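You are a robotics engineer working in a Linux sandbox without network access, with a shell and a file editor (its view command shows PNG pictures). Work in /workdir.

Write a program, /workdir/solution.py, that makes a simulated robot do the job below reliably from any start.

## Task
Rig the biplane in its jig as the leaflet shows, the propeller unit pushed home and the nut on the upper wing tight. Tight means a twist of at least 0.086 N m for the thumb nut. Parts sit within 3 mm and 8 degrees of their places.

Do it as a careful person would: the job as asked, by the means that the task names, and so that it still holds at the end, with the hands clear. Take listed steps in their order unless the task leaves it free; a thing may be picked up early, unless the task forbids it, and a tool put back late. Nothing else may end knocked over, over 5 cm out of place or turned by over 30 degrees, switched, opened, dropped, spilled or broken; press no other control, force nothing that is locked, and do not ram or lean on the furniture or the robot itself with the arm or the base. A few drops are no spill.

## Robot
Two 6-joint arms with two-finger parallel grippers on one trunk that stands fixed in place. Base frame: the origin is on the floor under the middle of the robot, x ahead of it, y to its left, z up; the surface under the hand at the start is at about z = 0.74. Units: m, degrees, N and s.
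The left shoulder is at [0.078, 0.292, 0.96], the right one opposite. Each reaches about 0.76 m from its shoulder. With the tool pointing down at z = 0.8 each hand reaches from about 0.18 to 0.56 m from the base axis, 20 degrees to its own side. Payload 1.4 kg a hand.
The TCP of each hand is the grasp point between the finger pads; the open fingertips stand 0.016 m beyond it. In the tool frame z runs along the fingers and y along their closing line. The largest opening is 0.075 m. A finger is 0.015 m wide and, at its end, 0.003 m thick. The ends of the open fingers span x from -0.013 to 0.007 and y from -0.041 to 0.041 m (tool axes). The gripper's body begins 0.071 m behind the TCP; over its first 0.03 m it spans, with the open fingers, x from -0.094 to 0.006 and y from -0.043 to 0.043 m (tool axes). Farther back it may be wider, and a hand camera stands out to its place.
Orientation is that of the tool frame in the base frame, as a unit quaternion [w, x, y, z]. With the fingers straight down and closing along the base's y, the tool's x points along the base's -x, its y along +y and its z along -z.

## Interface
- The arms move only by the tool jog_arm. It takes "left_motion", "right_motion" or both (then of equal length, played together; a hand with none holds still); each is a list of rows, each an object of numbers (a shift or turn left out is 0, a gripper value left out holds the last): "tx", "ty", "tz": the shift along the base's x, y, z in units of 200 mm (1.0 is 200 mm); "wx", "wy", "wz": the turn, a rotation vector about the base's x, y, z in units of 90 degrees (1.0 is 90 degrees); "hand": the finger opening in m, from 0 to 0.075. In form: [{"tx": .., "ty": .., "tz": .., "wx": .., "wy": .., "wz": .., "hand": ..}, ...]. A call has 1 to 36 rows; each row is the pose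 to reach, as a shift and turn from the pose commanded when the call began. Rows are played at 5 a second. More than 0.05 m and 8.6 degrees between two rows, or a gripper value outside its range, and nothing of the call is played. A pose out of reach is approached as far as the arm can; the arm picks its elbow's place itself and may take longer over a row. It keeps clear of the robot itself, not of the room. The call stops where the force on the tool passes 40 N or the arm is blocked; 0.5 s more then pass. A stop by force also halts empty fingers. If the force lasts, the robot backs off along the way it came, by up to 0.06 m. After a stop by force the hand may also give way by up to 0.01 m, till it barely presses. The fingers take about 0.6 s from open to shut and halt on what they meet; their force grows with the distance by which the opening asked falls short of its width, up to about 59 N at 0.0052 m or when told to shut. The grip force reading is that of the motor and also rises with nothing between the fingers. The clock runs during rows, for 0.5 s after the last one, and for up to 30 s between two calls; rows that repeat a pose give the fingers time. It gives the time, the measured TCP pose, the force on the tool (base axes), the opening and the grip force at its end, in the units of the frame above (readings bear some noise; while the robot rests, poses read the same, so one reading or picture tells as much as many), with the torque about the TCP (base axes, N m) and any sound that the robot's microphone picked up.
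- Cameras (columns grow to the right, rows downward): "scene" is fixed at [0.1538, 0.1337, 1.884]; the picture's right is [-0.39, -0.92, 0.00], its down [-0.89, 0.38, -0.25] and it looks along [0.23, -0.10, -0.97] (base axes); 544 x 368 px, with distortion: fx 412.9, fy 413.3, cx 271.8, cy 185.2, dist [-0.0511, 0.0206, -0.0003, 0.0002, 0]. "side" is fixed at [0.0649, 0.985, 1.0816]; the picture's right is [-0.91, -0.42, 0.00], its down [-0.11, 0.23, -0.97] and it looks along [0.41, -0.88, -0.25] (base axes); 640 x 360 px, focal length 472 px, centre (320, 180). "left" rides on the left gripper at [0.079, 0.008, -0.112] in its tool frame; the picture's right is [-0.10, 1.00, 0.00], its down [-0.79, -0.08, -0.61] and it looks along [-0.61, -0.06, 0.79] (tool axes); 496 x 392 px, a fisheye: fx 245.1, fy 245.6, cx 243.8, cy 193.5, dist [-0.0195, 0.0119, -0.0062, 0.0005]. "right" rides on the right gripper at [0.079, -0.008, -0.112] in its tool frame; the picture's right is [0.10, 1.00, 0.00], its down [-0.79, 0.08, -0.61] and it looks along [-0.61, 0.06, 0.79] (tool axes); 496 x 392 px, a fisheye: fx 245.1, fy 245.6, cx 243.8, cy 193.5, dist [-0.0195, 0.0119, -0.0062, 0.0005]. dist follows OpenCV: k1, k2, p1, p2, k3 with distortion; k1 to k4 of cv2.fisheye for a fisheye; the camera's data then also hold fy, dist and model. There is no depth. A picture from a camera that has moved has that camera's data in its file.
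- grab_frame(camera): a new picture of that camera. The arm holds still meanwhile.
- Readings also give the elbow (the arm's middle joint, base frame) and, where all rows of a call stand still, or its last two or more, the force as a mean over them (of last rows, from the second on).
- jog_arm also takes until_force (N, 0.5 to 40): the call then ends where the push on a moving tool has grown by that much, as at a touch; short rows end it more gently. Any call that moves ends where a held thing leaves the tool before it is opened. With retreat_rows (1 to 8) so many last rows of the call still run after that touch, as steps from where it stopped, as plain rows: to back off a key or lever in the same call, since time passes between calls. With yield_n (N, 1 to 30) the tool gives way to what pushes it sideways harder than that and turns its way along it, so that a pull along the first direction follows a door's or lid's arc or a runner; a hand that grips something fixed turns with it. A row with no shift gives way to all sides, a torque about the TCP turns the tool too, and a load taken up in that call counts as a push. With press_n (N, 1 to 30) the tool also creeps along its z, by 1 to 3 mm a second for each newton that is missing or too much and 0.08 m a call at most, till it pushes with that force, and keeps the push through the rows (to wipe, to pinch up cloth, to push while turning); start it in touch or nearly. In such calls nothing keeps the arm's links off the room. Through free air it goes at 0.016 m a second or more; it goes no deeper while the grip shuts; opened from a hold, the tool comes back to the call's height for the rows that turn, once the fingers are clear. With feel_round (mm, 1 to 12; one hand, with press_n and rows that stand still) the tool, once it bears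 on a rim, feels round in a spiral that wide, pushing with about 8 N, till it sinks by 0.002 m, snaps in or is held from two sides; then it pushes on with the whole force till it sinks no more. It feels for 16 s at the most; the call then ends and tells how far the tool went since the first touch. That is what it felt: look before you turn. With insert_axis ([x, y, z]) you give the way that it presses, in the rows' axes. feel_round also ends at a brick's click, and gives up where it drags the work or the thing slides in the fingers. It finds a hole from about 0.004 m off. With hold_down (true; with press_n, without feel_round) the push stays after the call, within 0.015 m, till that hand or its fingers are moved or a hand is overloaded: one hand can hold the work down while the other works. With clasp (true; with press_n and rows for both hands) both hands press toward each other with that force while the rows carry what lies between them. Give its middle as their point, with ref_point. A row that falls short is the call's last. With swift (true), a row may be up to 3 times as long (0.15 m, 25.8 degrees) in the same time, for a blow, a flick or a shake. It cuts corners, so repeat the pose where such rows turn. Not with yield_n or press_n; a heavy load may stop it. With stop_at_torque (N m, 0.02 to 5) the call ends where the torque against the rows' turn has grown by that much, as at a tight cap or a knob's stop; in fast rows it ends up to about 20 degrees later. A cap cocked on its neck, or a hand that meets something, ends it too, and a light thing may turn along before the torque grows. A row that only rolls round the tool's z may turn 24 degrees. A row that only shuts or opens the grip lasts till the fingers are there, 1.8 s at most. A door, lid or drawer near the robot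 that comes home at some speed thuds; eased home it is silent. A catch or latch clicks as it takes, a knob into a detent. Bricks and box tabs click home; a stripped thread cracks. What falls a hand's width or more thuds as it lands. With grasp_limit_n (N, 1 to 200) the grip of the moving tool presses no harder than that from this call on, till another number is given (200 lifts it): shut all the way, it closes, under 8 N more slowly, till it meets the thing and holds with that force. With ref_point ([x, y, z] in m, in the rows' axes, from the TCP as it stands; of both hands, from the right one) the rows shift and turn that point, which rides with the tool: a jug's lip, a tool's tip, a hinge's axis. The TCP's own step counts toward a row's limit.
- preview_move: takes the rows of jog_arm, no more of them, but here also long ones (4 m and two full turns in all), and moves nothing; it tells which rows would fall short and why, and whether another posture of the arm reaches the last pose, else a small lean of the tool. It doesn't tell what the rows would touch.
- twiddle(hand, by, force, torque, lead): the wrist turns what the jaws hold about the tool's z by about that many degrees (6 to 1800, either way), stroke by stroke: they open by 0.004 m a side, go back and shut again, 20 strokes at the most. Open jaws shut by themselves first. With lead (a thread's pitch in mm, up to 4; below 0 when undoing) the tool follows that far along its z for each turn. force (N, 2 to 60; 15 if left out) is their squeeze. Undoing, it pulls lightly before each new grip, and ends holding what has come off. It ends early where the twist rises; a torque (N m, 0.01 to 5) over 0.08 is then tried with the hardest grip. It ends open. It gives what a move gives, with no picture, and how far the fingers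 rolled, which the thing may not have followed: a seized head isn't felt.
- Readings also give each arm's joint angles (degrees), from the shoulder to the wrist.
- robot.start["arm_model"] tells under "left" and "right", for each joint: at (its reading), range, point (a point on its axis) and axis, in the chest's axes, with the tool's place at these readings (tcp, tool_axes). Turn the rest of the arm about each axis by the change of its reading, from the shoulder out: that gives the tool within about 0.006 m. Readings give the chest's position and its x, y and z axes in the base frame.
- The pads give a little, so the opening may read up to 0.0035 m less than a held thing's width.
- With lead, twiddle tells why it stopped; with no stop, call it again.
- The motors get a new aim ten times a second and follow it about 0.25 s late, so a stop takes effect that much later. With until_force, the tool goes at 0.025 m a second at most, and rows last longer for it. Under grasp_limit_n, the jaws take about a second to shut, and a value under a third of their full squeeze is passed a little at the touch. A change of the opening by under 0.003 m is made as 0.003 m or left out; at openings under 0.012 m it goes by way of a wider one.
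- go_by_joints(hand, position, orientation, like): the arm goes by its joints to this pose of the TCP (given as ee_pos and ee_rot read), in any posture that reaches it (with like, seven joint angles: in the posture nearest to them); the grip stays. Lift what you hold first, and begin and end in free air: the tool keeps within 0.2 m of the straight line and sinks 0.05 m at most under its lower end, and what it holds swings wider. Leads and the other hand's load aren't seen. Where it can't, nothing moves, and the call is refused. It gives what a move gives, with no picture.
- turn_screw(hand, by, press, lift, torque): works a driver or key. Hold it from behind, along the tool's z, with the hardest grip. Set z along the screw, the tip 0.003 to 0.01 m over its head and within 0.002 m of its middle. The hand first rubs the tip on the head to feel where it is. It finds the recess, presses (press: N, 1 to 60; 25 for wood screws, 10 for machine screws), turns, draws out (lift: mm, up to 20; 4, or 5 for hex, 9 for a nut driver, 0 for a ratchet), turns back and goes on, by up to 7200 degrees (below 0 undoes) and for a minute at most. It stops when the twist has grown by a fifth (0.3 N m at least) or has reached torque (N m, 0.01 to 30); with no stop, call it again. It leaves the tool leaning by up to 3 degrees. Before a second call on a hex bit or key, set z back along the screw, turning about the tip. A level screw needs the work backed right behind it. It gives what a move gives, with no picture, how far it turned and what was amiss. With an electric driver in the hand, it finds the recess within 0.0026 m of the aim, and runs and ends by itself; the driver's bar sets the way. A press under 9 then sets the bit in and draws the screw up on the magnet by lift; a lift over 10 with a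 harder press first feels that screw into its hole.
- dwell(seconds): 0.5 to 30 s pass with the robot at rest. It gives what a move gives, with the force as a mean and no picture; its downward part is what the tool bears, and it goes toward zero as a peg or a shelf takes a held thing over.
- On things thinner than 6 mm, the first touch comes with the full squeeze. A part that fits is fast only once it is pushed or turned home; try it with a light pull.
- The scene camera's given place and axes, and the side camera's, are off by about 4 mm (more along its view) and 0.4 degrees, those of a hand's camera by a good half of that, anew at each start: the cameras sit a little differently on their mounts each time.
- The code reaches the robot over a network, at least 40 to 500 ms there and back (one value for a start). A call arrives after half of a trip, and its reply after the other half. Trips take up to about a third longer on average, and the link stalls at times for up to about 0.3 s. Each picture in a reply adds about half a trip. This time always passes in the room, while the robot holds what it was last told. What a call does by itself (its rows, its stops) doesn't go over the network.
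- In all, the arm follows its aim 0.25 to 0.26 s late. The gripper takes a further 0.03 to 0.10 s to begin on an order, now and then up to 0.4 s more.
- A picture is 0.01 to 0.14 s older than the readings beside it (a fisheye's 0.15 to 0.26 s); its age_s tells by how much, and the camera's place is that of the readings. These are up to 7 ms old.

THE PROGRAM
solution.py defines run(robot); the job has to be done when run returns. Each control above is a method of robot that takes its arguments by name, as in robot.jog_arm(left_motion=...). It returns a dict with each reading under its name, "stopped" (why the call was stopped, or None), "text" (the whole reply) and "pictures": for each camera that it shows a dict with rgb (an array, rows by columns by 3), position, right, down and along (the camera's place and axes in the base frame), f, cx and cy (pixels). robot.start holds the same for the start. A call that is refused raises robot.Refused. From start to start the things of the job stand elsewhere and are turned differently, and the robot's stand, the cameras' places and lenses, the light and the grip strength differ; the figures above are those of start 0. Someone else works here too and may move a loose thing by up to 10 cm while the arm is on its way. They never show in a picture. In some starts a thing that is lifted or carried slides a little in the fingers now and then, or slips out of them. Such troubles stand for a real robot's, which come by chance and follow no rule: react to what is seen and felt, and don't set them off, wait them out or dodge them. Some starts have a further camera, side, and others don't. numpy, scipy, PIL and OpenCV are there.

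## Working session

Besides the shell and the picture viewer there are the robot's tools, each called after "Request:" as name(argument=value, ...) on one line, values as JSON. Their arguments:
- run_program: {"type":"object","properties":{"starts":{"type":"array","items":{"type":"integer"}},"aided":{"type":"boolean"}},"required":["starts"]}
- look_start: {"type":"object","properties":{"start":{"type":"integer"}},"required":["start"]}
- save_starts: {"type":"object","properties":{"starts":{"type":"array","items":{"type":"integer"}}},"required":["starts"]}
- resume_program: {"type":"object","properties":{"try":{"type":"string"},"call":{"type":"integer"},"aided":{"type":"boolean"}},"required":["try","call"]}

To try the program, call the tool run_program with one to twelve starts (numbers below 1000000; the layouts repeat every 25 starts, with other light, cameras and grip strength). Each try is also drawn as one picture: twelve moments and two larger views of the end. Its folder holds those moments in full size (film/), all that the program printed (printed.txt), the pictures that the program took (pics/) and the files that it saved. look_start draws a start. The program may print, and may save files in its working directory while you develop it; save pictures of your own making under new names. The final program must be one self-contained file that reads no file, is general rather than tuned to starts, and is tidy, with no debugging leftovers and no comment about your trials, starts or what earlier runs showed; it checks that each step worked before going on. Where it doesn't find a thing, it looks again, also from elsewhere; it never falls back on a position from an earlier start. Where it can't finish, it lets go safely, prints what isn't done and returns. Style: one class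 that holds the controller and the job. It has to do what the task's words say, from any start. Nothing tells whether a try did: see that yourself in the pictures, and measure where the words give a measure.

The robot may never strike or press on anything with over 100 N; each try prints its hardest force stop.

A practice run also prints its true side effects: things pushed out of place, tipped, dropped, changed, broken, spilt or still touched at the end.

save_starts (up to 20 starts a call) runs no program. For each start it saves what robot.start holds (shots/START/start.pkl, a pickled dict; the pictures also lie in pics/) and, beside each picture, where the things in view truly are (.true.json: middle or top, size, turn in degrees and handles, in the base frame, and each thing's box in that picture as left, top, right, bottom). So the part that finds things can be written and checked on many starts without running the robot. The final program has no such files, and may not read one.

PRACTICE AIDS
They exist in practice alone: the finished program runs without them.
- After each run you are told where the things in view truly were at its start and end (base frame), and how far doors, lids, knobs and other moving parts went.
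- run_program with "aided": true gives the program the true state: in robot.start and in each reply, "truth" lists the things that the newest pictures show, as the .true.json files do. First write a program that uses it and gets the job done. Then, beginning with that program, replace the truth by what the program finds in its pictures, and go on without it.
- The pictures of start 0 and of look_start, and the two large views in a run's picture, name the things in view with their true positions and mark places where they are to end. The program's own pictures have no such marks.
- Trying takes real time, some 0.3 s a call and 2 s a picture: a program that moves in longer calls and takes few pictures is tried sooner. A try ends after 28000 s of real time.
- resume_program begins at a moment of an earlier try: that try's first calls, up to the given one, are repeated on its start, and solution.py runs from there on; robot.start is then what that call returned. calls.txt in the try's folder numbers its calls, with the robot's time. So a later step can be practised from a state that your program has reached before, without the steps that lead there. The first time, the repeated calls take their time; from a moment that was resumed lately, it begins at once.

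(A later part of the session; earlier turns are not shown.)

```bash
cd /workdir; cat tools/lg.sh tools/sn.py lib/dbg.py; for s in 103 104 107 114 123 124; do echo "== $s"; grep -E "TROUBLE|STOP|SOUND|DISPL|set_aside|MARK (end|stock|tight)|REFUSED" runs/042_start$s/log.txt | cut -c1-150; done
```

```text
#!/bin/bash
# lg.sh run [from] [to] : log without looks and nudges
f=$(ls -d /workdir/runs/$1* | head -1)/log.txt
awk -v a=${2:-0} -v b=${3:-999999} '{ if (match($0,/^\[[0-9]+\]/)) n=substr($0,2,RLENGTH-2)+0; if (n>=a && n<=b) print }' $f | grep -v -e "${V:-look \|nudge\|swing lead}" | cut -c1-${W:-180}
"""sn.py run cols scale call[:name[:half_mm]]... -> v/a.png ; 'all' for every snapshot; suffix ! = no dots"""
import sys; sys.path.insert(0,'/workdir/lib')
from dbg import *
import os; os.path.exists('/workdir/v/a.png') and os.remove('/workdir/v/a.png')
run,cols,scale=sys.argv[1],int(sys.argv[2]),float(sys.argv[3]); items=sys.argv[4:]
if items==['all']: items=list(map(str,snaps(run)))
ims=[]
for it in items:
    dots=not it.endswith('!'); a=it.rstrip('!').split(':'); r,shot=load(run,a[0])
    if len(a)==1: ims.append(draw(r,shot,scale,text='%s %s'%(a[0],shot.camera),dots=dots))
    else:
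        nm=a[1].replace('_',' '); off=np.array(eval(a[3]))*MM if len(a)>3 else None
        p=apply(r.where(nm),off) if off is not None else r.where(nm)[:3,3] if nm.endswith('tool') else r.middle(nm)
        ims.append(around(r,shot,p,float(a[2])*MM if len(a)>2 else .05,int(400*scale),text='%s %s'%(a[0],shot.camera),dots=dots))
cv2.imwrite('/workdir/v/a.png',tile(ims,cols))
import sys,pickle,time,glob; sys.path.insert(0,'/workdir/lib'); sys.path.insert(0,'/workdir/tools')
from core import *
np.set_printoptions(precision=2,suppress=True,linewidth=170)
def tile(ims,cols):
    H=max(i.shape[0] for i in ims); W=max(i.shape[1] for i in ims)
    ims=[cv2.copyMakeBorder(i,0,H-i.shape[0]+2,0,W-i.shape[1]+2,0) for i in ims]
    while len(ims)%cols: ims.append(np.zeros_like(ims[0]))
    return np.vstack([np.hstack(ims[r:r+cols]) for r in range(0,len(ims),cols)])
def draw(r,shot,scale=1.5,box=None,names=None,gamma=.8,text='',dots=True):
    im=shot.image[...,::-1]; x0,y0,x1,y1=box or (0,0,im.shape[1],im.shape[0])
    im=cv2.copyMakeBorder(im,400,400,400,400,0)[y0+400:y1+400,x0+400:x1+400]
    im=np.clip((np.maximum(im,0)/max(np.percentile(im,99.5),1))**gamma*255,0,255).astype(np.uint8); im=cv2.resize(im,None,fx=scale,fy=scale,interpolation=cv2.INTER_CUBIC)
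    if dots:
        e=r.edges_of(shot.camera,names or r.present,max(1,5/scale))
        for u in (e.pixel-[x0,y0]+.5)*scale-.5:
            if 1<=u[0]<im.shape[1]-1 and 0<=u[1]<im.shape[0]-1: im[int(round(u[1])),int(round(u[0]))]=(255,255,0); im[int(round(u[1])),int(round(u[0]))-1]=(90,0,90)
    if shot.camera in HANDS: im=im[::-1,::-1].copy()
    cv2.putText(im,text,(3,14),0,0.5,(255,0,255),1); return im
def around(r,shot,point,half=.04,size=400,**kw):
    P=apply(inverse(r.where(shot.camera)),point); u=np.clip(np.round(project(shot.lens,P)).astype(int),-100,650); h=int(np.clip(half/norm(P)*shot.lens.focal[0],8,240))
    return draw(r,shot,size/(2*h),(u[0]-h,u[1]-h,u[0]+h,u[1]+h),**kw)
class Still:
    def __init__(s,i): s.start=pickle.load(open(f'/workdir/shots/{i}/start.pkl','rb'))
    def grab_frame(s,camera): return s.start
def ypr(m):
    return Rotation.from_matrix(m[:3,:3]).as_euler('ZYX',degrees=True)

def load(run,call):
    """Rigger and shot of a snapshot"""
    run=glob.glob('/workdir/runs/%s*'%run)[0]
    if not hasattr(load,'r'): load.r=Rigger(Still(0))
    r=Rigger.__new__(Rigger); vars(r).update(vars(load.r))
    mem,shot=pickle.load(open(f'{run}/snaps/{int(call):04d}.pkl','rb')); vars(r).update(mem); r.covariance=r.covariance.astype(float); shot.image=shot.image.astype(np.float32)
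    import os
    for n in filter(None,os.environ.get('RE','').replace('_',' ').split(',')):
        if n in r.present:
            for _ in range(2): r.loosen(n,six(1,1.5)); r.fit(shot,[n],0)
            if os.environ.get('SAY') and n in shot.seen: print(call,n,'%.0f %.2f'%(shot.seen[n].count,shot.seen[n].fit))
    return r,shot
def mark_of(run,call):
    run=glob.glob('/workdir/runs/%s*'%run)[0]
    r=Rigger(Still(0)); vars(r).update(pickle.load(open(f'{run}/marks/{int(call):04d}.pkl','rb'))); return r
def snaps(run): return sorted(int(f[-8:-4]) for f in glob.glob('/workdir/runs/%s*/snaps/*.pkl'%run))
def replies(run):
    out=[]
    with open(glob.glob('/workdir/runs/%s*'%run)[0]+'/replies.pkl','rb') as f:
        while True:
            try: out.append(pickle.load(f))
            except EOFError: return out
def mmdeg(v): return np.r_[v[:3]/MM,v[3:]/DEG]
== 103
[27] MARK stock clock 74.2 cpu 12 14:33:56
[348] TROUBLE the fin didn't go in
[539]     DISPLACED propeller gaps [-5.5  -0.32 -0.9  -5.18 -0.32 -0.98] rot [-0.43 -4.92 -1.49] doubt 0.42
[539] TROUBLE the propeller isn't home
[564] TROUBLE the propeller couldn't be gripped
[627] TROUBLE the propeller didn't go in
[650]     DISPLACED fuselage gaps [-27.69  -1.09  -1.21 -29.34   0.45   8.27] rot [-0.28 -6.37  0.98] doubt 0.42
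[860] STOP jog_arm out of reach
[971] TROUBLE the left strut didn't go in
[982]     DISPLACED lower wing gaps [ 1.77  0.05  8.59 -0.54 -0.23  1.05] rot [-3.92 -0.72  1.23] doubt 0.26
[1073] STOP jog_arm out of reach
[1670] MARK tight clock 3090.8 cpu 471 15:44:53
[1698] MARK end clock 3181.9 cpu 478 15:45:59
== 104
[25] MARK stock clock 67.3 cpu 12 14:33:43
[1051] MARK tight clock 1940.5 cpu 216 15:15:09
[1096] MARK end clock 2055.3 cpu 225 15:16:46
== 107
[24] MARK stock clock 71.9 cpu 12 14:34:44
[106] set_aside nut
[319] TROUBLE the tailplane didn't go in
[330]     DISPLACED fuselage gaps [-1.64 -7.98 23.29 -1.24 -3.73 16.84] rot [-89.54   1.17  -4.81] doubt 0.56
[335] set_aside tailplane
[1140] TROUBLE there is no way to the nut
[1320] MARK tight clock 2581.7 cpu 349 15:32:02
[1328] MARK end clock 2616.7 cpu 353 15:32:24
== 114
[25] MARK stock clock 72.8 cpu 12 14:34:44
[821] TROUBLE there is no way to the nut
[986] MARK tight clock 2156.8 cpu 230 15:19:55
[995] MARK end clock 2189.8 cpu 233 15:20:19
== 123
[25] MARK stock clock 65.6 cpu 12 14:34:44
[981] MARK tight clock 1804.1 cpu 203 15:14:57
[1010] MARK end clock 1887.7 cpu 210 15:16:04
== 124
[27] MARK stock clock 82.4 cpu 11 14:33:11
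[359] TROUBLE the fin didn't go in
[663] STOP jog_arm out of reach
[1024] MARK tight clock 2213.0 cpu 222 15:19:12
[1051] MARK end clock 2309.0 cpu 228 15:20:26
```

```bash
cd /workdir; cp -r src /tmp/src_ctx10; for s in 102 106 116; do echo "== $s"; grep -E "TROUBLE|STOP|SOUND|DISPL|set_aside|MARK|REFUSED|plan|take|put_down|inspect tail|search tail" runs/042_start$s/log.txt | cut -c1-170 | sed -n '/fitted fuselage/,$p' | head -32; done
```

```text
== 102
[432] MARK fitted fuselage clock 1076.4 cpu 430 15:01:53
[435] inspect tailplane True [ 92.04 304.92  14.9   -0.06   0.33   0.01] doubt 0.3
[435] plan tailplane left spot 6.6 lean 2 2 at [ 0.   -4.85  3.3 ] 4.4s
[451] take tailplane True width 37.6 force 28.7 off plan [ 0.9   1.31  0.2  -0.39  1.23  0.32]
[459] put_down tailplane True [-83.7  318.64  14.23   3.8    0.    -0.04]
[463] search tailplane left True [-83.16 318.31  14.65   3.91   0.18   0.08]
[463] inspect tailplane True [-83.26 318.3   14.73   3.88   0.25   0.07] doubt 1.1
[463] plan tailplane right  2.9 lean 49 49 at [  0.5 -24.8   1.5] 2.7s
[478] take tailplane False width 53.8 force 0.2 off plan [  0.83  26.64 -14.29   0.45  -1.47   0.68]
[481] search tailplane left True [-81.87 439.35   0.24 -25.01   0.26  -0.08]
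[483] inspect tailplane True [-81.71 439.42  -0.03 -24.86   0.19  -0.02] doubt 0.4
[483] plan tailplane NONE
[483] TROUBLE the tailplane couldn't be gripped
[483] MARK trouble clock 1215.7 cpu 451 15:04:06
[495] search tailplane left True [-81.75 439.73   0.13 -24.83   0.63  -0.42]
[495] inspect tailplane True [-81.74 439.74   0.11 -24.87   1.5   -0.42] doubt 1.0
[497] inspect tailplane True [-81.85 439.63   0.24 -24.86   1.65  -0.33] doubt 0.3
[497] plan tailplane NONE
[497] TROUBLE the tailplane couldn't be gripped
[497] MARK trouble clock 1280.1 cpu 461 15:05:03
[509] inspect tailplane True [-81.9  439.57   0.22 -24.86   1.25  -0.18] doubt 0.3
[509] plan tailplane NONE
[509] TROUBLE the tailplane couldn't be gripped
[509] MARK trouble clock 1337.8 cpu 469 15:05:54
[518] inspect tailplane True [-81.83 439.62   0.18 -24.92   1.26  -0.23] doubt 0.3
[518] plan tailplane NONE
[518] TROUBLE the tailplane couldn't be gripped
[518] MARK trouble clock 1386.0 cpu 478 15:06:39
[528] inspect tailplane True [-81.86 439.57   0.16 -24.92   1.18  -0.2 ] doubt 0.3
[528] plan tailplane NONE
[528] TROUBLE the tailplane couldn't be gripped
[528] MARK trouble clock 1430.0 cpu 486 15:07:20
== 106
[173] MARK fitted fuselage clock 383.1 cpu 56 14:40:21
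[176] inspect tailplane True [ 91.68 305.15  14.85   0.04  -0.23   0.05] doubt 0.3
[176] plan tailplane left spot 6.6 lean 2 2 at [ 0.5  -4.69  1.5 ] 2.9s
[189] take tailplane True width 37.4 force 29.2 off plan [ 0.7  -0.88  0.33  0.1   0.34 -0.27]
[196] put_down tailplane True [-90.43 317.19  14.36  -3.51  -0.11  -0.01]
[200] search tailplane left True [-89.95 317.61  14.94  -3.34  -0.21   0.08]
[200] inspect tailplane True [-90.   317.59  15.    -3.37  -0.22   0.06] doubt 1.1
[200] plan tailplane right  3.7 lean 53 53 at [  0.5  -28.93   1.5 ] 1.8s
[217] STOP jog_arm stopped in row 1 (right hand): the held thing left the tool; the commanded pose is now the measured one
[220] take tailplane False width 54.0 force 0.1 off plan [  6.51  24.24 -16.94   0.81   0.46   0.06]
[224] search tailplane left True [-88.16 386.03  11.28 103.2   14.16   3.88]
[226] refit tailplane 0.11 -> 0.67 [ 5.05  1.93 -6.82  3.99 -2.06 -2.36]
[226] inspect tailplane True [-82.11 389.13   2.58  99.23   9.51   0.11] doubt 1.1
[226] plan tailplane NONE
[226] TROUBLE the tailplane couldn't be gripped
[226] MARK trouble clock 526.2 cpu 72 14:42:38
[237] search tailplane left True [-82.91 390.13   3.46  99.32   9.6   -0.04]
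[237] inspect tailplane True [-83.05 389.98   3.64  99.37   9.72   0.02] doubt 1.2
[239] inspect tailplane True [-82.79 390.16   3.41  99.31   9.67  -0.06] doubt 0.4
[239] plan tailplane NONE
[239] TROUBLE the tailplane couldn't be gripped
[239] MARK trouble clock 583.7 cpu 81 14:43:30
[250] inspect tailplane True [-82.62 390.14   3.27  99.34   9.17   0.01] doubt 0.3
[250] plan tailplane NONE
[250] TROUBLE the tailplane couldn't be gripped
[250] MARK trouble clock 636.3 cpu 90 14:44:25
[262] inspect tailplane True [-82.69 390.12   3.3   99.35   9.27  -0.05] doubt 0.3
[262] plan tailplane NONE
[262] TROUBLE the tailplane couldn't be gripped
[262] MARK trouble clock 696.6 cpu 98 14:45:23
[271] inspect tailplane True [-82.74 390.13   3.3   99.32   9.29  -0.03] doubt 0.3
[271] plan tailplane NONE
== 116
[137] MARK fitted fuselage clock 274.9 cpu 42 14:38:29
[140] inspect tailplane True [ 91.43 305.12  15.     0.23  -0.1    0.13] doubt 0.4
[140] plan tailplane left spot 45.8 lean 7 7 at [ 0.5  17.32  1.5 ] 3.8s
[158] take tailplane True width 36.8 force 31.0 off plan [-1.54 -1.    3.6  -1.35 -0.39  2.2 ]
[164] put_down tailplane True [-71.75 293.48  14.72   5.2   -0.08   0.19]
[167] search tailplane left True [-70.87 293.45  15.09   4.3   -0.09  -0.23]
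[167] inspect tailplane True [-70.98 293.48  15.14   4.41  -0.02  -0.2 ] doubt 1.4
[167] plan tailplane left spot 8.0 lean 7 7 at [0.   4.67 3.3 ] 2.8s
[179] take tailplane True width 37.6 force 30.5 off plan [ 1.53 -0.35 -0.84 -0.3   0.09  0.31]
[186] put_down tailplane True [-86.69 316.04  14.84  -5.84   0.24  -0.03]
[189] search tailplane left True [-86.24 315.96  15.09  -6.06   0.02  -0.1 ]
[189] inspect tailplane True [-86.28 315.99  15.12  -6.05   0.04  -0.09] doubt 1.2
[189] plan tailplane right  5.4 lean 57 57 at [  0.5  -31.56   1.5 ] 1.9s
[204] take tailplane True width 34.2 force 30.7 off plan [ 0.17  0.1  -0.98  0.15 -0.02  0.  ]
[219] MARK ready tailplane clock 464.8 cpu 62 14:41:50
[221] refit tailplane 0.29 -> 0.42 [ 0.35  0.67  0.13  0.39 -0.36 -0.55]
[223] refit tailplane 0.38 -> 0.51 [-0.33  0.02  0.31  0.12  0.08  0.58]
[236] STOP jog_arm stopped in row 6 (right hand): the held thing left the tool; the commanded pose is now the measured one
[237] TROUBLE the tailplane slipped out of the fingers
[237] MARK trouble clock 483.0 cpu 65 14:42:25
[250] search tailplane right True [ 91.95 -66.81   8.8  163.14  -0.17  -0.2 ]
[253] inspect tailplane True [ 91.93 -66.81   8.89 162.98  -0.17  -0.09] doubt 0.5
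[255] inspect tailplane True [ 91.98 -66.77   8.86 162.92   0.09  -0.03] doubt 0.4
[255] plan tailplane NONE
[255] TROUBLE the tailplane couldn't be gripped
[255] MARK trouble clock 544.8 cpu 76 14:43:23
[265] inspect tailplane True [ 91.96 -66.69   8.82 162.94  -0.12  -0.01] doubt 0.3
[265] plan tailplane NONE
[265] TROUBLE the tailplane couldn't be gripped
[265] MARK trouble clock 586.2 cpu 83 14:44:02
[274] inspect tailplane True [ 91.92 -66.74   8.82 162.95  -0.21   0.01] doubt 0.3
[274] plan tailplane NONE
```

```bash
cd /workdir; export OMP_NUM_THREADS=1 OPENBLAS_NUM_THREADS=1; tools/lg.sh 042_start102 463 480; ls runs/042_start102/snaps | sed -n '/046/,/048/p' | tr '\n' ' '; tools/lg.sh 042_start106 200 220;  ls runs/042_start106/snaps | sed -n '/020/,/022/p' | tr '\n' ' '; tools/lg.sh 042_start116 189 237; ls runs/042_start116/snaps | sed -n '/019/,/024/p' | tr '\n' ' '
```

```text
[463] search tailplane left True [-83.16 318.31  14.65   3.91   0.18   0.08]
[463] inspect tailplane True [-83.26 318.3   14.73   3.88   0.25   0.07] doubt 1.1
[463] plan tailplane right  2.9 lean 49 49 at [  0.5 -24.8   1.5] 2.7s
[472] settle right True [ 0.39  0.08 -0.26  0.36 -0.12 -0.34] in 3
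[474] settle right True [ 0.66  0.44 -0.64  0.04 -0.85  0.76] in 1
[478] take tailplane False width 53.8 force 0.2 off plan [  0.83  26.64 -14.29   0.45  -1.47   0.68]
0463.pkl 0469.pkl 0473.pkl 0475.pkl 0481.pkl [200] search tailplane left True [-89.95 317.61  14.94  -3.34  -0.21   0.08]
[200] inspect tailplane True [-90.   317.59  15.    -3.37  -0.22   0.06] doubt 1.1
[200] plan tailplane right  3.7 lean 53 53 at [  0.5  -28.93   1.5 ] 1.8s
[208] settle right True [ 0.48 -0.27 -1.1   0.55  0.41  0.18] in 2
[215] settle right False [ 0.43  0.45 -1.09  0.58  0.57  0.43] in 6
[217] STOP jog_arm stopped in row 1 (right hand): the held thing left the tool; the commanded pose is now the measured one
[220] take tailplane False width 54.0 force 0.1 off plan [  6.51  24.24 -16.94   0.81   0.46   0.06]
0200.pkl 0206.pkl 0209.pkl 0216.pkl 0224.pkl [189] search tailplane left True [-86.24 315.96  15.09  -6.06   0.02  -0.1 ]
[189] inspect tailplane True [-86.28 315.99  15.12  -6.05   0.04  -0.09] doubt 1.2
[189] plan tailplane right  5.4 lean 57 57 at [  0.5  -31.56   1.5 ] 1.9s
[195] settle right True [-0.64  0.71 -0.43  0.06 -0.02  0.19] in 1
[200] settle right True [ 0.08  0.69 -0.47  0.21  0.43  0.39] in 4
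[204] take tailplane True width 34.2 force 30.7 off plan [ 0.17  0.1  -0.98  0.15 -0.02  0.  ]
[210] guard 1474 [0.88 0.88 0.92] [2.3  2.02 1.79]
[215] settle left True [ 0.59 -1.66  0.64 -0.03  0.05 -0.32] in 1
[219] settle left True [-0.23  0.11  0.41 -1.54  1.06 -0.14] in 3
[219] guarding at [-42.78   0.79  28.  ] lean [-28.92   8.42   0.  ] [ 0.23 -0.11 -0.41  1.54 -1.06  0.14]
[219] MARK ready tailplane clock 464.8 cpu 62 14:41:50
[221] refit tailplane 0.29 -> 0.42 [ 0.35  0.67  0.13  0.39 -0.36 -0.55]
[221]     miss 5.08 gaps [-1.13 -2.95 10.04 -1.2  -4.8   9.55] rot [-0.26  1.09 -4.09] doubt 5.68
[223] refit tailplane 0.38 -> 0.51 [-0.33  0.02  0.31  0.12  0.08  0.58]
[224]     miss 1.73 gaps [ 2.7  -0.67 10.83  2.66 -1.12 12.2 ] rot [ 0.51 -3.02 -0.98] doubt 3.99
[228]     miss 1.96 gaps [ 2.85 -0.85 10.93  2.81 -1.33 12.32] rot [ 0.53 -3.06 -1.05] doubt 3.99
[232]     miss 1.95 gaps [-0.9  -1.38  3.63 -0.92 -1.82  4.5 ] rot [ 0.31 -1.92 -0.98] doubt 3.99
[235]     miss 1.02 gaps [-0.89 -0.08 -3.01 -0.9   0.38 -2.3 ] rot [ 1.51 -1.54  1.03] doubt 3.99
[236] STOP jog_arm stopped in row 6 (right hand): the held thing left the tool; the commanded pose is now the measured one
[237] TROUBLE the tailplane slipped out of the fingers
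[237] MARK trouble clock 483.0 cpu 65 14:42:25
0019.pkl 0022.pkl 0024.pkl 0194.pkl 0196.pkl 0201.pkl 0204.pkl 0206.pkl 0209.pkl 0210.pkl 0214.pkl 0216.pkl 0220.pkl 0221.pkl 0223.pkl 0224.pkl 0227.pkl 0228.pkl 0231.pkl 0232.pkl 0234.pkl 0235.pkl 0243.pkl 
```

```bash
cd /workdir; export OMP_NUM_THREADS=1 OPENBLAS_NUM_THREADS=1; python3 tools/sn.py 042_start102 2 1.2 475:tailplane:70 475:tailplane:70! && cp v/a.png v/a1.png; python3 tools/sn.py 042_start116 3 1.0 201:tailplane:70 204:tailplane:70 221:tailplane:70 223:tailplane:70 232:tailplane:70 235:tailplane:70; cp v/a.png v/a2.png
```

```text
(no output)
```

View /workdir/v/a1.png

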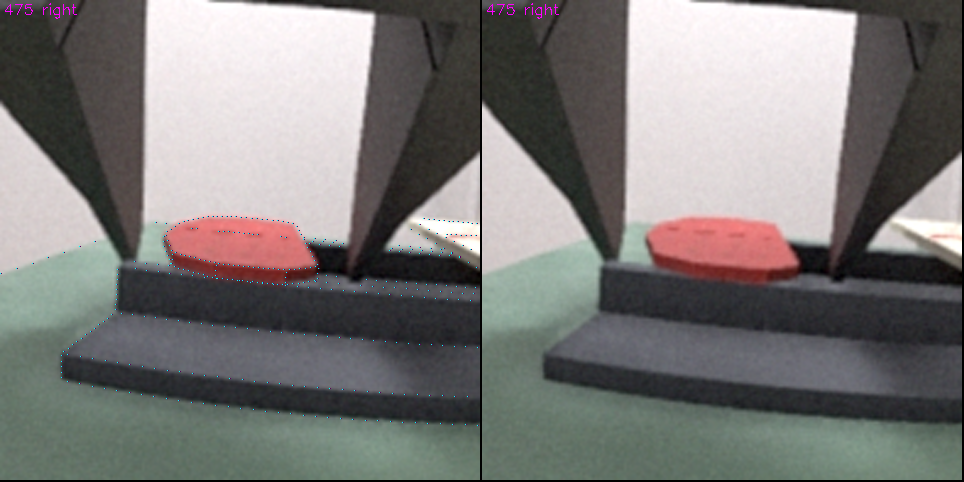

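View /workdir/v/a2.png

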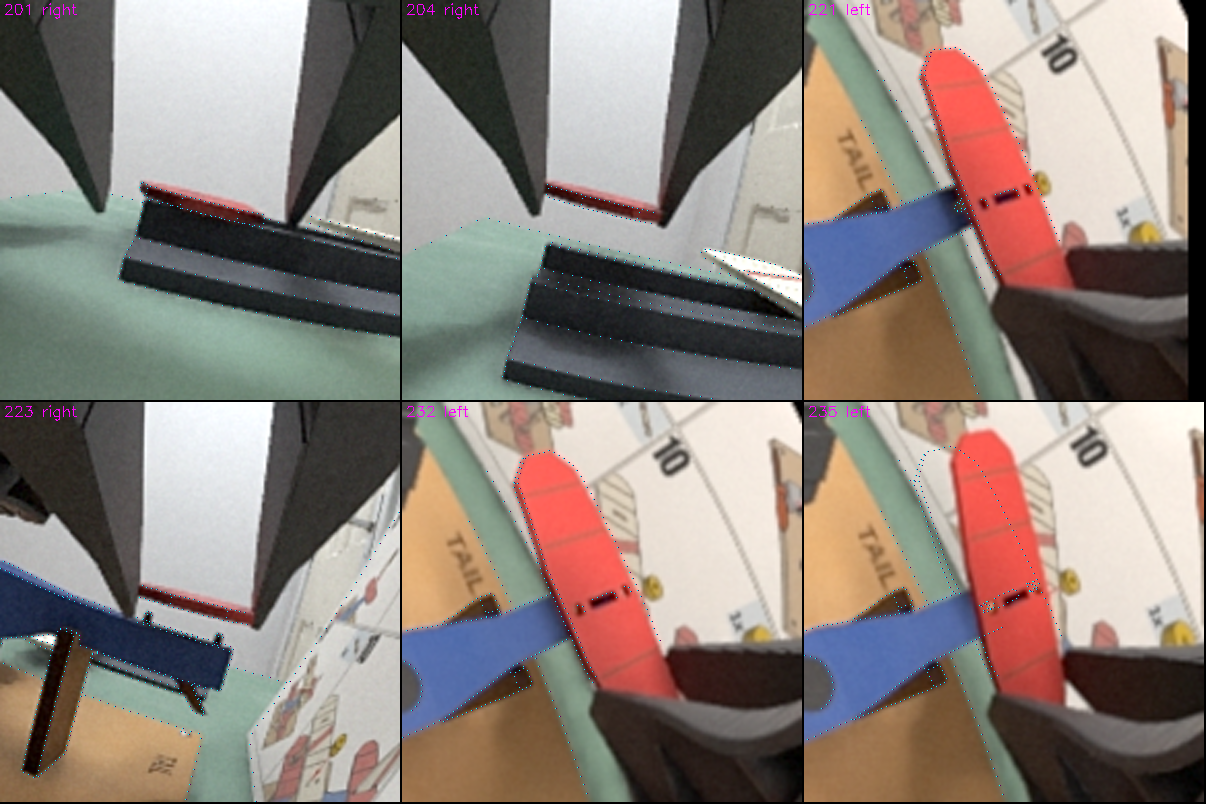

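```bash
cd /workdir; for s in 105 111 122; do echo "== $s"; grep -E "TROUBLE|STOP|SOUND|DISPL|set_aside|MARK (fit|stock)|REFUSED|plan |take|put_down|press" runs/042_start$s/log.txt | cut -c1-150 | head -44; done
```

```text
== 105
[25] MARK stock clock 66.5 cpu 11 14:33:49
[27] plan fuselage left spot 3.1 lean 9 6 at [-17.18   0.    19.48] 4.0s
[39] take fuselage True width 25.4 force 25.6 off plan [-0.53 -0.08  0.18  0.33 -0.15  0.13]
[47] put_down fuselage True [ -90.37 -142.07   29.83  102.94   12.21   -4.03]
[50] plan fuselage right  0.5 lean 5 15 at [-33.6    0.    19.64] 1.3s
[54] plan propeller right  1.8 lean 21 20 at [-9.51  0.    3.08] 2.7s
[56] plan pylon right  1.8 lean 36 35 at [ 0.    0.09 15.51] 2.4s
[58] plan nut right  1.6 lean 22 22 at [ 0.    0.   10.35] 1.4s
[62] plan lower wing left  1.0 lean 23 23 at [ 0.   84.02  2.  ] 0.3s
[73] take lower wing True width 51.4 force 26.0 off plan [-0.12 -0.21  0.04 -0.21 -0.25  0.26]
[118] MARK fitted lower wing clock 255.4 cpu 43 14:38:34
[122] plan fuselage right  0.5 lean 7 18 at [-22.08   0.    22.61] 1.3s
[133] take fuselage True width 25.4 force 25.8 off plan [-0.06 -0.84  0.93 -0.    0.97  0.11]
[187] MARK fitted fuselage clock 356.3 cpu 56 14:41:03
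[190] plan tailplane left  4.9 lean 9 10 at [ 0.5  20.58  1.5 ] 2.1s
[202] take tailplane True width 37.0 force 26.3 off plan [ 0.87  0.18 -1.12  0.43  0.61 -0.31]
[264] MARK fitted tailplane clock 487.1 cpu 72 14:44:14
[269] plan fin right  1.3 lean 48 49 at [ 2.09  0.   33.57] 0.8s
[281] take fin True width 2.5 force 32.0 off plan [-0.35  0.14 -0.32  0.6  -0.11 -0.09]
[319] MARK fitted fin clock 599.1 cpu 85 14:47:11
[323] plan propeller right  1.8 lean 19 20 at [-9.93  0.    2.16] 2.3s
[336] take propeller True width 21.4 force 26.5 off plan [ 0.05  0.09 -0.91  0.66 -1.51  0.65]
[395]     DISPLACED propeller gaps [-6.15 -0.19 -0.9  -5.95 -0.19 -0.92] rot [-0.12 -6.24 -0.92] doubt 0.37
[395] TROUBLE the propeller isn't home
[407] plan propeller right  2.4 lean 31 24 at [-11.56   0.     3.7 ] 3.4s
[419] take propeller True width 21.4 force 26.4 off plan [ 0.08  0.31 -0.05 -0.74 -1.    0.31]
[446] TROUBLE the propeller didn't go in
[463]     DISPLACED fin gaps [  6.03   1.92  14.46 -17.06   6.48  14.93] rot [ 25.61 117.71 114.36] doubt 3.08
[472]     DISPLACED tailplane gaps [-72.06  -0.88   3.97 -98.59  25.11   3.67] rot [ 1.68  2.75 91.13] doubt 2.88
[474]     DISPLACED fuselage gaps [-16.45   0.51   2.42 -16.97   0.05   6.15] rot [ 0.65 -2.49 -0.22] doubt 0.33
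[498] SOUND ['heard: crash']
[498] STOP jog_arm stopped in row 21 (right hand): the arm was blocked (hand on something outside); the commanded pose is now the measured one
[500] TROUBLE the fuselage wasn't found
[582] plan fuselage left spot 46.9 lean 16 4 at [ 7.76  0.   19.05] 7.4s
[587] take fuselage False width 42.0 force 0.0 off plan [-10.25 -13.39 -52.97  -0.35   1.27   1.88]
[685] TROUBLE the fuselage wasn't found
[701] plan fuselage NONE
[773] TROUBLE the fin wasn't found
[882] TROUBLE the fuselage wasn't found
[953] plan fuselage NONE
[1122] TROUBLE the fuselage wasn't found
[1212] TROUBLE the fuselage wasn't found
[1213] set_aside propeller
[1224] put_down propeller True [-109.19   -4.65   19.8   -47.2     0.08    0.1 ]
== 111
[25] MARK stock clock 81.7 cpu 12 14:34:05
[29] plan fuselage right spot 2.6 lean 8 5 at [-0.95  0.   17.98] 3.5s
[39] take fuselage True width 25.2 force 29.5 off plan [-0.23  0.07  0.4  -0.15 -0.08  0.  ]
[45] put_down fuselage True [ 163.03 -329.01   27.88  -98.04   11.56   -0.19]
[50] plan fuselage right  0.4 lean 7 4 at [-37.18   0.    17.47] 1.2s
[52] plan propeller right  1.9 lean 17 16 at [-10.43   0.     4.63] 3.4s
[55] STOP jog_arm stopped in row 25 (right hand): the force on the tool passed its limit at 40 N (the readings are from after the stop); the commanded
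[61] plan pylon right  1.4 lean 41 40 at [-4.72  0.   17.64] 0.6s
[69] plan nut right  1.2 lean 8 2 at [ 0.    0.   10.58] 1.4s
[73] plan lower wing left  0.7 lean 15 15 at [  0.   -56.78   2.  ] 0.3s
[83] take lower wing True width 51.2 force 29.1 off plan [ 0.29 -0.15 -0.65 -0.16  0.25  0.56]
[128] MARK fitted lower wing clock 320.4 cpu 49 14:39:32
[131] plan fuselage right  0.5 lean 9 4 at [-1.81  0.   19.65] 1.1s
[141] take fuselage True width 25.4 force 28.6 off plan [-0.09 -1.25  0.61 -0.12  1.73  0.06]
[190] MARK fitted fuselage clock 435.8 cpu 62 14:42:21
[193] plan tailplane left  4.9 lean 38 38 at [ 0.5  21.49  1.5 ] 1.9s
[203] take tailplane True width 36.7 force 26.8 off plan [ 0.85 -1.18  0.52  0.09  0.91  1.32]
[245] MARK fitted tailplane clock 546.0 cpu 74 14:45:01
[250] plan fin right  0.6 lean 27 29 at [ 1.75  0.   39.86] 0.5s
[261] take fin True width 2.5 force 30.9 off plan [ 0.46  0.04 -0.23  0.11  0.42  0.25]
[309] MARK fitted fin clock 683.3 cpu 86 14:48:12
[313] plan propeller right  1.8 lean 20 20 at [-10.85   0.     2.76] 4.4s
[328] take propeller True width 21.4 force 25.6 off plan [ 1.44 -0.01  0.18  0.14 -0.59  0.43]
[398] press left 2 [-0.02 -0.03  0.  ] [-61.68  57.34 -20.64  70.55  27.21  23.66]
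[410] MARK fitted propeller clock 893.7 cpu 110 14:52:50
[414] plan pylon right  1.3 lean 36 37 at [ 0.62  0.   17.13] 1.1s
[433] take pylon True width 11.1 force 28.4 off plan [ 0.44 -0.46  0.2  -0.77 -1.47  0.06]
[536] TROUBLE the pylon didn't go in
[552]     DISPLACED fin gaps [-4.53  1.25 16.95 -4.58  0.15 16.9 ] rot [94.14 -4.13 -4.18] doubt 2.69
[558]     DISPLACED tailplane gaps [116.75  69.81 -65.43  72.62  87.1  -58.46] rot [ 18.09  -8.35 135.21] doubt 4.16
[562]     DISPLACED fuselage gaps [15.58 24.03 27.28 11.61 47.29  2.27] rot [-85.6    1.8   15.25] doubt 0.77
[564]     DISPLACED lower wing gaps [ 5.89  0.4  11.11 -0.92 -0.3   0.77] rot [-5.4   0.32  3.54] doubt 0.81
[568] plan fuselage left spot 6.5 lean 79 4 at [82.87  0.   16.71] 7.9s
[572] take fuselage False width 32.1 force 0.0 off plan [ 12.59 -52.99 -45.7   -7.05   8.81   1.55]
[583] plan fuselage left spot 6.6 lean 78 77 at [95.96  0.   18.38] 9.3s
[594] take fuselage False width 31.9 force 0.0 off plan [ 19.04 -44.71 -23.61  -7.09   6.5    0.02]
[698] TROUBLE the fuselage wasn't found
[714]     DISPLACED propeller gaps [ 84.61  71.14 -10.08  94.84  65.42 -10.18] rot [ -0.32   0.37 -58.45] doubt 7.09
[763] plan fuselage left spot 2.6 lean 25 33 at [-20.     0.    15.37] 3.2s
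[767] take fuselage False width 41.6 force 0.1 off plan [ 14.36 -16.36 -57.3    0.66   0.18  -0.1 ]
[867] TROUBLE the fuselage wasn't found
[923] plan fuselage left spot 2.4 lean 15 21 at [-38.16   0.    17.28] 4.0s
[927] take fuselage False width 42.4 force 0.1 off plan [  7.28 -15.19 -65.5   -0.79   0.43   0.95]
[944] plan fuselage left spot 3.2 lean 29 29 at [-16.3    0.    13.88] 3.9s
== 122
[25] MARK stock clock 67.5 cpu 11 14:34:46
[27] plan fuselage right  3.9 lean 18 2 at [-23.95   0.    16.78] 5.7s
[29] plan propeller right  1.8 lean 18 17 at [-9.69  0.    3.22] 2.9s
[32] plan pylon right  0.4 lean 10 10 at [-6.55  0.   14.12] 0.7s
[38] plan nut right  3.1 lean 53 56 at [ 0.    0.   11.14] 2.0s
[42] plan lower wing left  0.6 lean 11 11 at [ 0. 85.  2.] 0.7s
[52] take lower wing True width 51.5 force 26.8 off plan [-2.45 -0.63 -0.15 -0.26  0.47  0.32]
[90] MARK fitted lower wing clock 213.5 cpu 41 14:38:35
[93] plan fuselage right  3.8 lean 16 1 at [-3.58  0.   20.26] 5.5s
[109] take fuselage True width 25.2 force 28.7 off plan [ 0.82  2.84 -1.06 -2.51  1.46 -0.36]
[180] MARK fitted fuselage clock 339.3 cpu 61 14:41:51
[183] plan tailplane left spot 6.2 lean 8 8 at [ 0.  -7.9  3.3] 4.1s
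[195] take tailplane True width 37.4 force 26.2 off plan [ 2.35  0.93  0.66 -0.98 -1.02 -0.34]
[201] put_down tailplane True [-73.61 316.81  14.93  -0.84  -0.13  -0.07]
[204] plan tailplane right  3.0 lean 46 48 at [  0.5  -24.42   1.5 ] 2.0s
[225] take tailplane False width 53.6 force 0.1 off plan [  3.57  19.83 -23.18   0.73   1.61   0.25]
[228] plan tailplane left  4.1 lean 27 36 at [ 0.5 32.   1.5] 2.0s
[238] take tailplane False width 52.9 force 0.1 off plan [  1.24 -13.13 -27.44  -0.17   0.04   0.21]
[241] plan tailplane left spot 7.0 lean 1 10 at [  0.5  -15.86   1.5 ] 7.3s
[253] take tailplane True width 36.7 force 31.4 off plan [-1.14  2.54  0.59 -0.16  1.2  -0.82]
[260] put_down tailplane True [-85.96 314.81  15.1    8.49   0.22   0.25]
[263] plan tailplane right  3.5 lean 52 54 at [  0.5  -21.63   1.5 ] 2.3s
[274] take tailplane False width 53.3 force 0.1 off plan [ -3.62  22.82 -19.47  -0.44  -0.07  -0.35]
[279] plan tailplane left spot 7.8 lean 1 3 at [ 0.   -3.56  3.3 ] 6.4s
[289] take tailplane True width 37.4 force 26.9 off plan [ 2.24 -0.79 -0.51 -0.23 -0.64  0.  ]
[295] put_down tailplane True [-78.23 316.43  15.25   0.42   0.32   0.18]
[298] plan tailplane right  2.6 lean 47 48 at [  0.5  -25.03   1.5 ] 2.0s
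[311] take tailplane False width 53.6 force 0.0 off plan [  0.26  20.19 -21.26  -0.2    0.22  -0.14]
[311] TROUBLE the tailplane couldn't be gripped
[328] plan tailplane left spot 12.1 lean 12 12 at [ 0.5  15.83  1.5 ] 5.8s
[338] take tailplane True width 36.7 force 25.6 off plan [ 2.5  -2.09 -0.18  0.88  0.42 -1.58]
[344] put_down tailplane True [-81.93 313.49  14.93   4.56   0.39   0.09]
[349] plan tailplane right  4.0 lean 53 53 at [  0.5  -24.26   1.5 ] 2.4s
[361] take tailplane False width 53.6 force 0.0 off plan [ -1.94  22.93 -17.99  -0.32   0.14  -0.07]
[368] plan tailplane left spot 5.7 lean 5 6 at [ 0.   -0.77  3.3 ] 6.6s
[379] take tailplane True width 37.4 force 30.6 off plan [ 2.18 -0.81 -1.   -0.22 -0.03 -0.15]
[385] put_down tailplane True [-89.08 293.45  14.92  -3.05   0.12   0.14]
[389] plan tailplane right  1.9 lean 48 49 at [ 0.5  26.47  1.5 ] 2.3s
[406] take tailplane True width 35.6 force 26.3 off plan [-0.21 -0.23  0.16  0.93  1.09  0.62]
[447] MARK fitted tailplane clock 1006.4 cpu 151 14:53:37
[454] plan fin right  0.6 lean 30 32 at [ 0.51  0.   36.75] 0.4s
[464] take fin True width 2.5 force 32.8 off plan [ 0.94  0.49 -0.06  0.3  -0.78 -0.17]
[510] MARK fitted fin clock 1117.5 cpu 165 14:55:56
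[516] plan propeller right  1.8 lean 24 25 at [-9.64  0.    1.72] 2.6s
```

```bash
cd /workdir; grep -E "TROUBLE|STOP|SOUND|DISPL|set_aside|MARK (fit|stock)|REFUSED|plan |take|put_down|press" runs/042_start122/log.txt | cut -c1-150 | sed -n '45,75p'; echo; W=150 tools/lg.sh 042_start105 336 463 | grep -v "reseat\|settle"
```

```text
[526] take propeller True width 21.2 force 26.2 off plan [-0.48  0.54 -1.24  0.07 -1.22  0.07]
[526] TROUBLE there is no way to the seat of the propeller
[585]     DISPLACED propeller gaps [-5.3   0.18 -1.4  -5.28  0.18 -1.35] rot [ 0.21 -5.46 -0.08] doubt 0.43
[585] TROUBLE the propeller isn't home
[597] plan propeller right  2.6 lean 31 25 at [-13.5    0.     5.11] 3.6s
[607] take propeller True width 21.2 force 26.3 off plan [-0.31 -0.01 -1.01  0.    0.05 -0.  ]
[630] TROUBLE the propeller didn't go in
[644]     DISPLACED fin gaps [ 7.72 -3.95 18.1   7.61 -2.94 19.37] rot [-84.24  -8.52  -0.56] doubt 5.14
[646]     DISPLACED tailplane gaps [-20.68   9.13  15.86 -20.98  11.39  19.07] rot [179.1    7.79  11.13] doubt 1.30
[653]     DISPLACED fuselage gaps [  59.12   -0.27    1.67 -104.91    2.71   29.07] rot [ 29.51   4.25 176.23] doubt 4.56
[671] plan fuselage left  0.5 lean 18 11 at [-40.01   0.    19.44] 1.2s
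[694] STOP jog_arm stopped in row 32 (left hand): the force on the tool passed its limit at 40 N (the readings are from after the stop); the commanded
[705] plan fuselage left  0.7 lean 18 12 at [-33.26   0.    22.75] 1.3s
[719] take fuselage True width 25.6 force 26.1 off plan [ 0.61  0.01 -0.2   0.01 -0.47 -0.  ]
[753] MARK fitted fuselage clock 1708.3 cpu 273 15:10:22
[761] plan tailplane left  1.9 lean 55 59 at [ 0.5  28.59  1.5 ] 2.6s
[769] take tailplane False width 53.6 force 0.0 off plan [  1.14 -39.06 -21.55  -0.69  -0.5    0.16]
[772] plan tailplane left  2.0 lean 57 57 at [ 0.5  31.13  1.5 ] 2.8s
[783] take tailplane True width 34.9 force 31.0 off plan [ 0.   -0.02 -0.44 -0.46 -0.13  0.03]
[874] TROUBLE the tailplane didn't go in
[886]     DISPLACED fuselage gaps [ 2.6  -1.37  4.8   2.94  0.32  1.01] rot [0.13 2.53 1.14] doubt 0.27
[889] plan fuselage NONE
[889] set_aside tailplane
[897] put_down tailplane True [-89.55 291.13  14.97   6.89   0.     0.04]
[900] plan fuselage left  0.7 lean 21 26 at [-24.52   0.    19.85] 1.2s
[911] take fuselage True width 25.2 force 31.1 off plan [-0.43 -1.91 -0.24 -0.5  -3.72  0.92]
[947] MARK fitted fuselage clock 2092.5 cpu 349 15:20:51
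[955] plan tailplane left  3.3 lean 49 49 at [ 0.5  27.89  1.5 ] 2.1s
[967] take tailplane True width 35.6 force 31.6 off plan [-0.53 -0.69  0.42  0.26 -2.1  -0.76]
[1031] MARK fitted tailplane clock 2215.5 cpu 375 15:24:07
[1041] plan fin NONE

[336] take propeller True width 21.4 force 26.5 off plan [ 0.05  0.09 -0.91  0.66 -1.51  0.65]
[338] refit propeller 0.12 -> 0.55 [-0.3   0.11 -2.36  0.09 -3.16 -0.16]
[342] MARK ready propeller clock 657.1 cpu 92 14:48:07
[344]     miss 4.62 gaps [-28.26   4.11  -0.7  -28.4    4.11  -0.6 ] rot [ 0.5  -2.25  0.68] doubt 0.40
[347]     miss 2.57 gaps [-18.97   0.94   2.1  -19.04   0.94   2.  ] rot [-0.47  0.32  0.35] doubt 0.37
[350]     miss 1.50 gaps [-22.28  -1.34  -1.31 -22.37  -1.35  -1.48] rot [-0.85  1.11  0.43] doubt 0.36
[353]     miss 0.82 gaps [-19.93  -0.85  -0.59 -20.    -0.85  -0.77] rot [-0.86  0.52  0.3 ] doubt 0.35
[356]     miss 0.19 gaps [-21.25   0.01  -0.48 -21.38   0.01  -0.66] rot [-0.86  0.56  0.63] doubt 0.34
[357]     edging gaps [-19.32  -0.98  -0.28 -19.39  -0.98  -0.43] rot [-0.74  0.56  0.31] doubt 0.80
[358]     edging gaps [-17.01  -1.13  -0.22 -17.04  -1.13  -0.33] rot [-0.55  0.38  0.15] doubt 1.04
[359]     edging gaps [-15.14   0.16   0.19 -15.15   0.16   0.16] rot [-0.14  0.13  0.03] doubt 1.21
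[360]     edging gaps [-13.39   0.27   0.14 -13.37   0.27   0.15] rot [ 0.05 -0.03 -0.13] doubt 1.33
[361]     edging gaps [-10.62  -0.31   0.1  -10.53  -0.31   0.16] rot [ 0.3  -0.16 -0.4 ] doubt 1.43
[364]     swung gaps [-11.59  -0.25  -0.11 -11.5   -0.25  -0.06] rot [ 0.26 -0.15 -0.39] doubt 0.34
[364] MARK entered propeller clock 678.3 cpu 97 14:48:49
[366] refit fuselage 0.31 -> 0.40 [-0.51 -0.17  1.02 -0.5   1.37 -0.03]
[367]     lowered gaps [-4.6   0.43 -0.38 -4.74  0.43 -0.35] rot [ 0.12 -0.76  0.69] doubt 0.43
[371]     shaken gaps [-4.75  0.98  0.13 -5.01  0.98  0.15] rot [ 0.1  -1.13  1.24] doubt 0.38
[374]     lowered gaps [-4.84  0.51 -0.28 -4.99  0.51 -0.29] rot [-0.02 -0.58  0.74] doubt 0.35
[378]     shaken gaps [-4.84  0.81 -0.42 -5.07  0.81 -0.45] rot [-0.13 -0.93  1.09] doubt 0.35
[381]     lowered gaps [-5.11  0.24 -2.3  -5.32  0.24 -2.38] rot [-0.36 -0.42  1.02] doubt 0.35
[385]     shaken gaps [-4.97  0.43 -1.   -5.25  0.43 -1.12] rot [-0.59 -0.62  1.34] doubt 0.34
[388]     lowered gaps [-5.07  0.57 -0.85 -5.22  0.57 -0.84] rot [0.01 0.16 0.69] doubt 0.33
[388] MARK inserted propeller clock 718.0 cpu 103 14:50:22
[392]     confirm propeller gaps [-6.35  0.43 -1.44 -6.38  0.43 -1.22] rot [ 1.05 -4.97  0.09] doubt 0.57
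[395] inspect propeller True [-63.2    0.13  59.87  -0.88  -6.06  -0.19] doubt 0.3
[395]     DISPLACED propeller gaps [-6.15 -0.19 -0.9  -5.95 -0.19 -0.92] rot [-0.12 -6.24 -0.92] doubt 0.37
[395] TROUBLE the propeller isn't home
[395] MARK trouble clock 738.3 cpu 105 14:50:43
[403]     confirm fin gaps [ 0.16 -0.21 -0.43  0.16 -0.08 -0.6 ] rot [-0.46  0.77  0.65] doubt 0.38
[403]     confirm fuselage gaps [ 0.44 -0.09  0.14  0.44  0.12  0.07] rot [-0.07  0.04  0.13] doubt 0.26
[403]     confirm lower wing gaps [0.17 0.08 0.2  0.18 0.08 0.16] rot [-0.02  0.06 -0.01] doubt 0.24
[407] inspect propeller True [-63.3    0.04  60.12  -1.08  -6.45   0.25] doubt 0.5
[407] plan propeller right  2.4 lean 31 24 at [-11.56   0.     3.7 ] 3.4s
[419] take propeller True width 21.4 force 26.4 off plan [ 0.08  0.31 -0.05 -0.74 -1.    0.31]
[425] MARK ready propeller clock 833.9 cpu 117 14:52:28
[427]     miss 2.62 gaps [-25.23  -0.43   1.15 -25.27  -0.43   1.14] rot [-0.04 -1.16  0.2 ] doubt 0.71
[429] refit fuselage 0.29 -> 0.44 [ 0.07  2.3  -1.26  2.37 -2.62 -1.74]
[430] refit fuselage 0.13 -> 0.55 [-16.44  -0.59   4.69   0.09   0.51   2.75]
[430] refit propeller 0.34 -> 0.57 [-0.05 -0.05  0.53 -0.14 -0.12 -0.01]
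[446] TROUBLE the propeller didn't go in
[446] MARK trouble clock 859.2 cpu 124 14:53:27
[455]     confirm fin gaps [ 0.01 -0.23 -0.23  0.01 -0.12 -0.41] rot [-0.53  0.83  0.56] doubt 0.41
[458] search fin left True [ 93.79 -14.74  85.84 117.8   -0.07 -90.22]
[460] search fin left True [56.11 16.84 87.09 86.23 -0.21 90.39]
[462] search fin left True [ 91.92   4.16  87.38 157.42  -0.12  90.53]
[463] inspect fin False
[463]     DISPLACED fin gaps [  6.03   1.92  14.46 -17.06   6.48  14.93] rot [ 25.61 117.71 114.36] doubt 3.08
[463]     confirm tailplane gaps [ 0.24  0.15 -0.58  0.23 -0.04 -0.37] rot [-0.09 -0.45 -0.42] doubt 0.54
```

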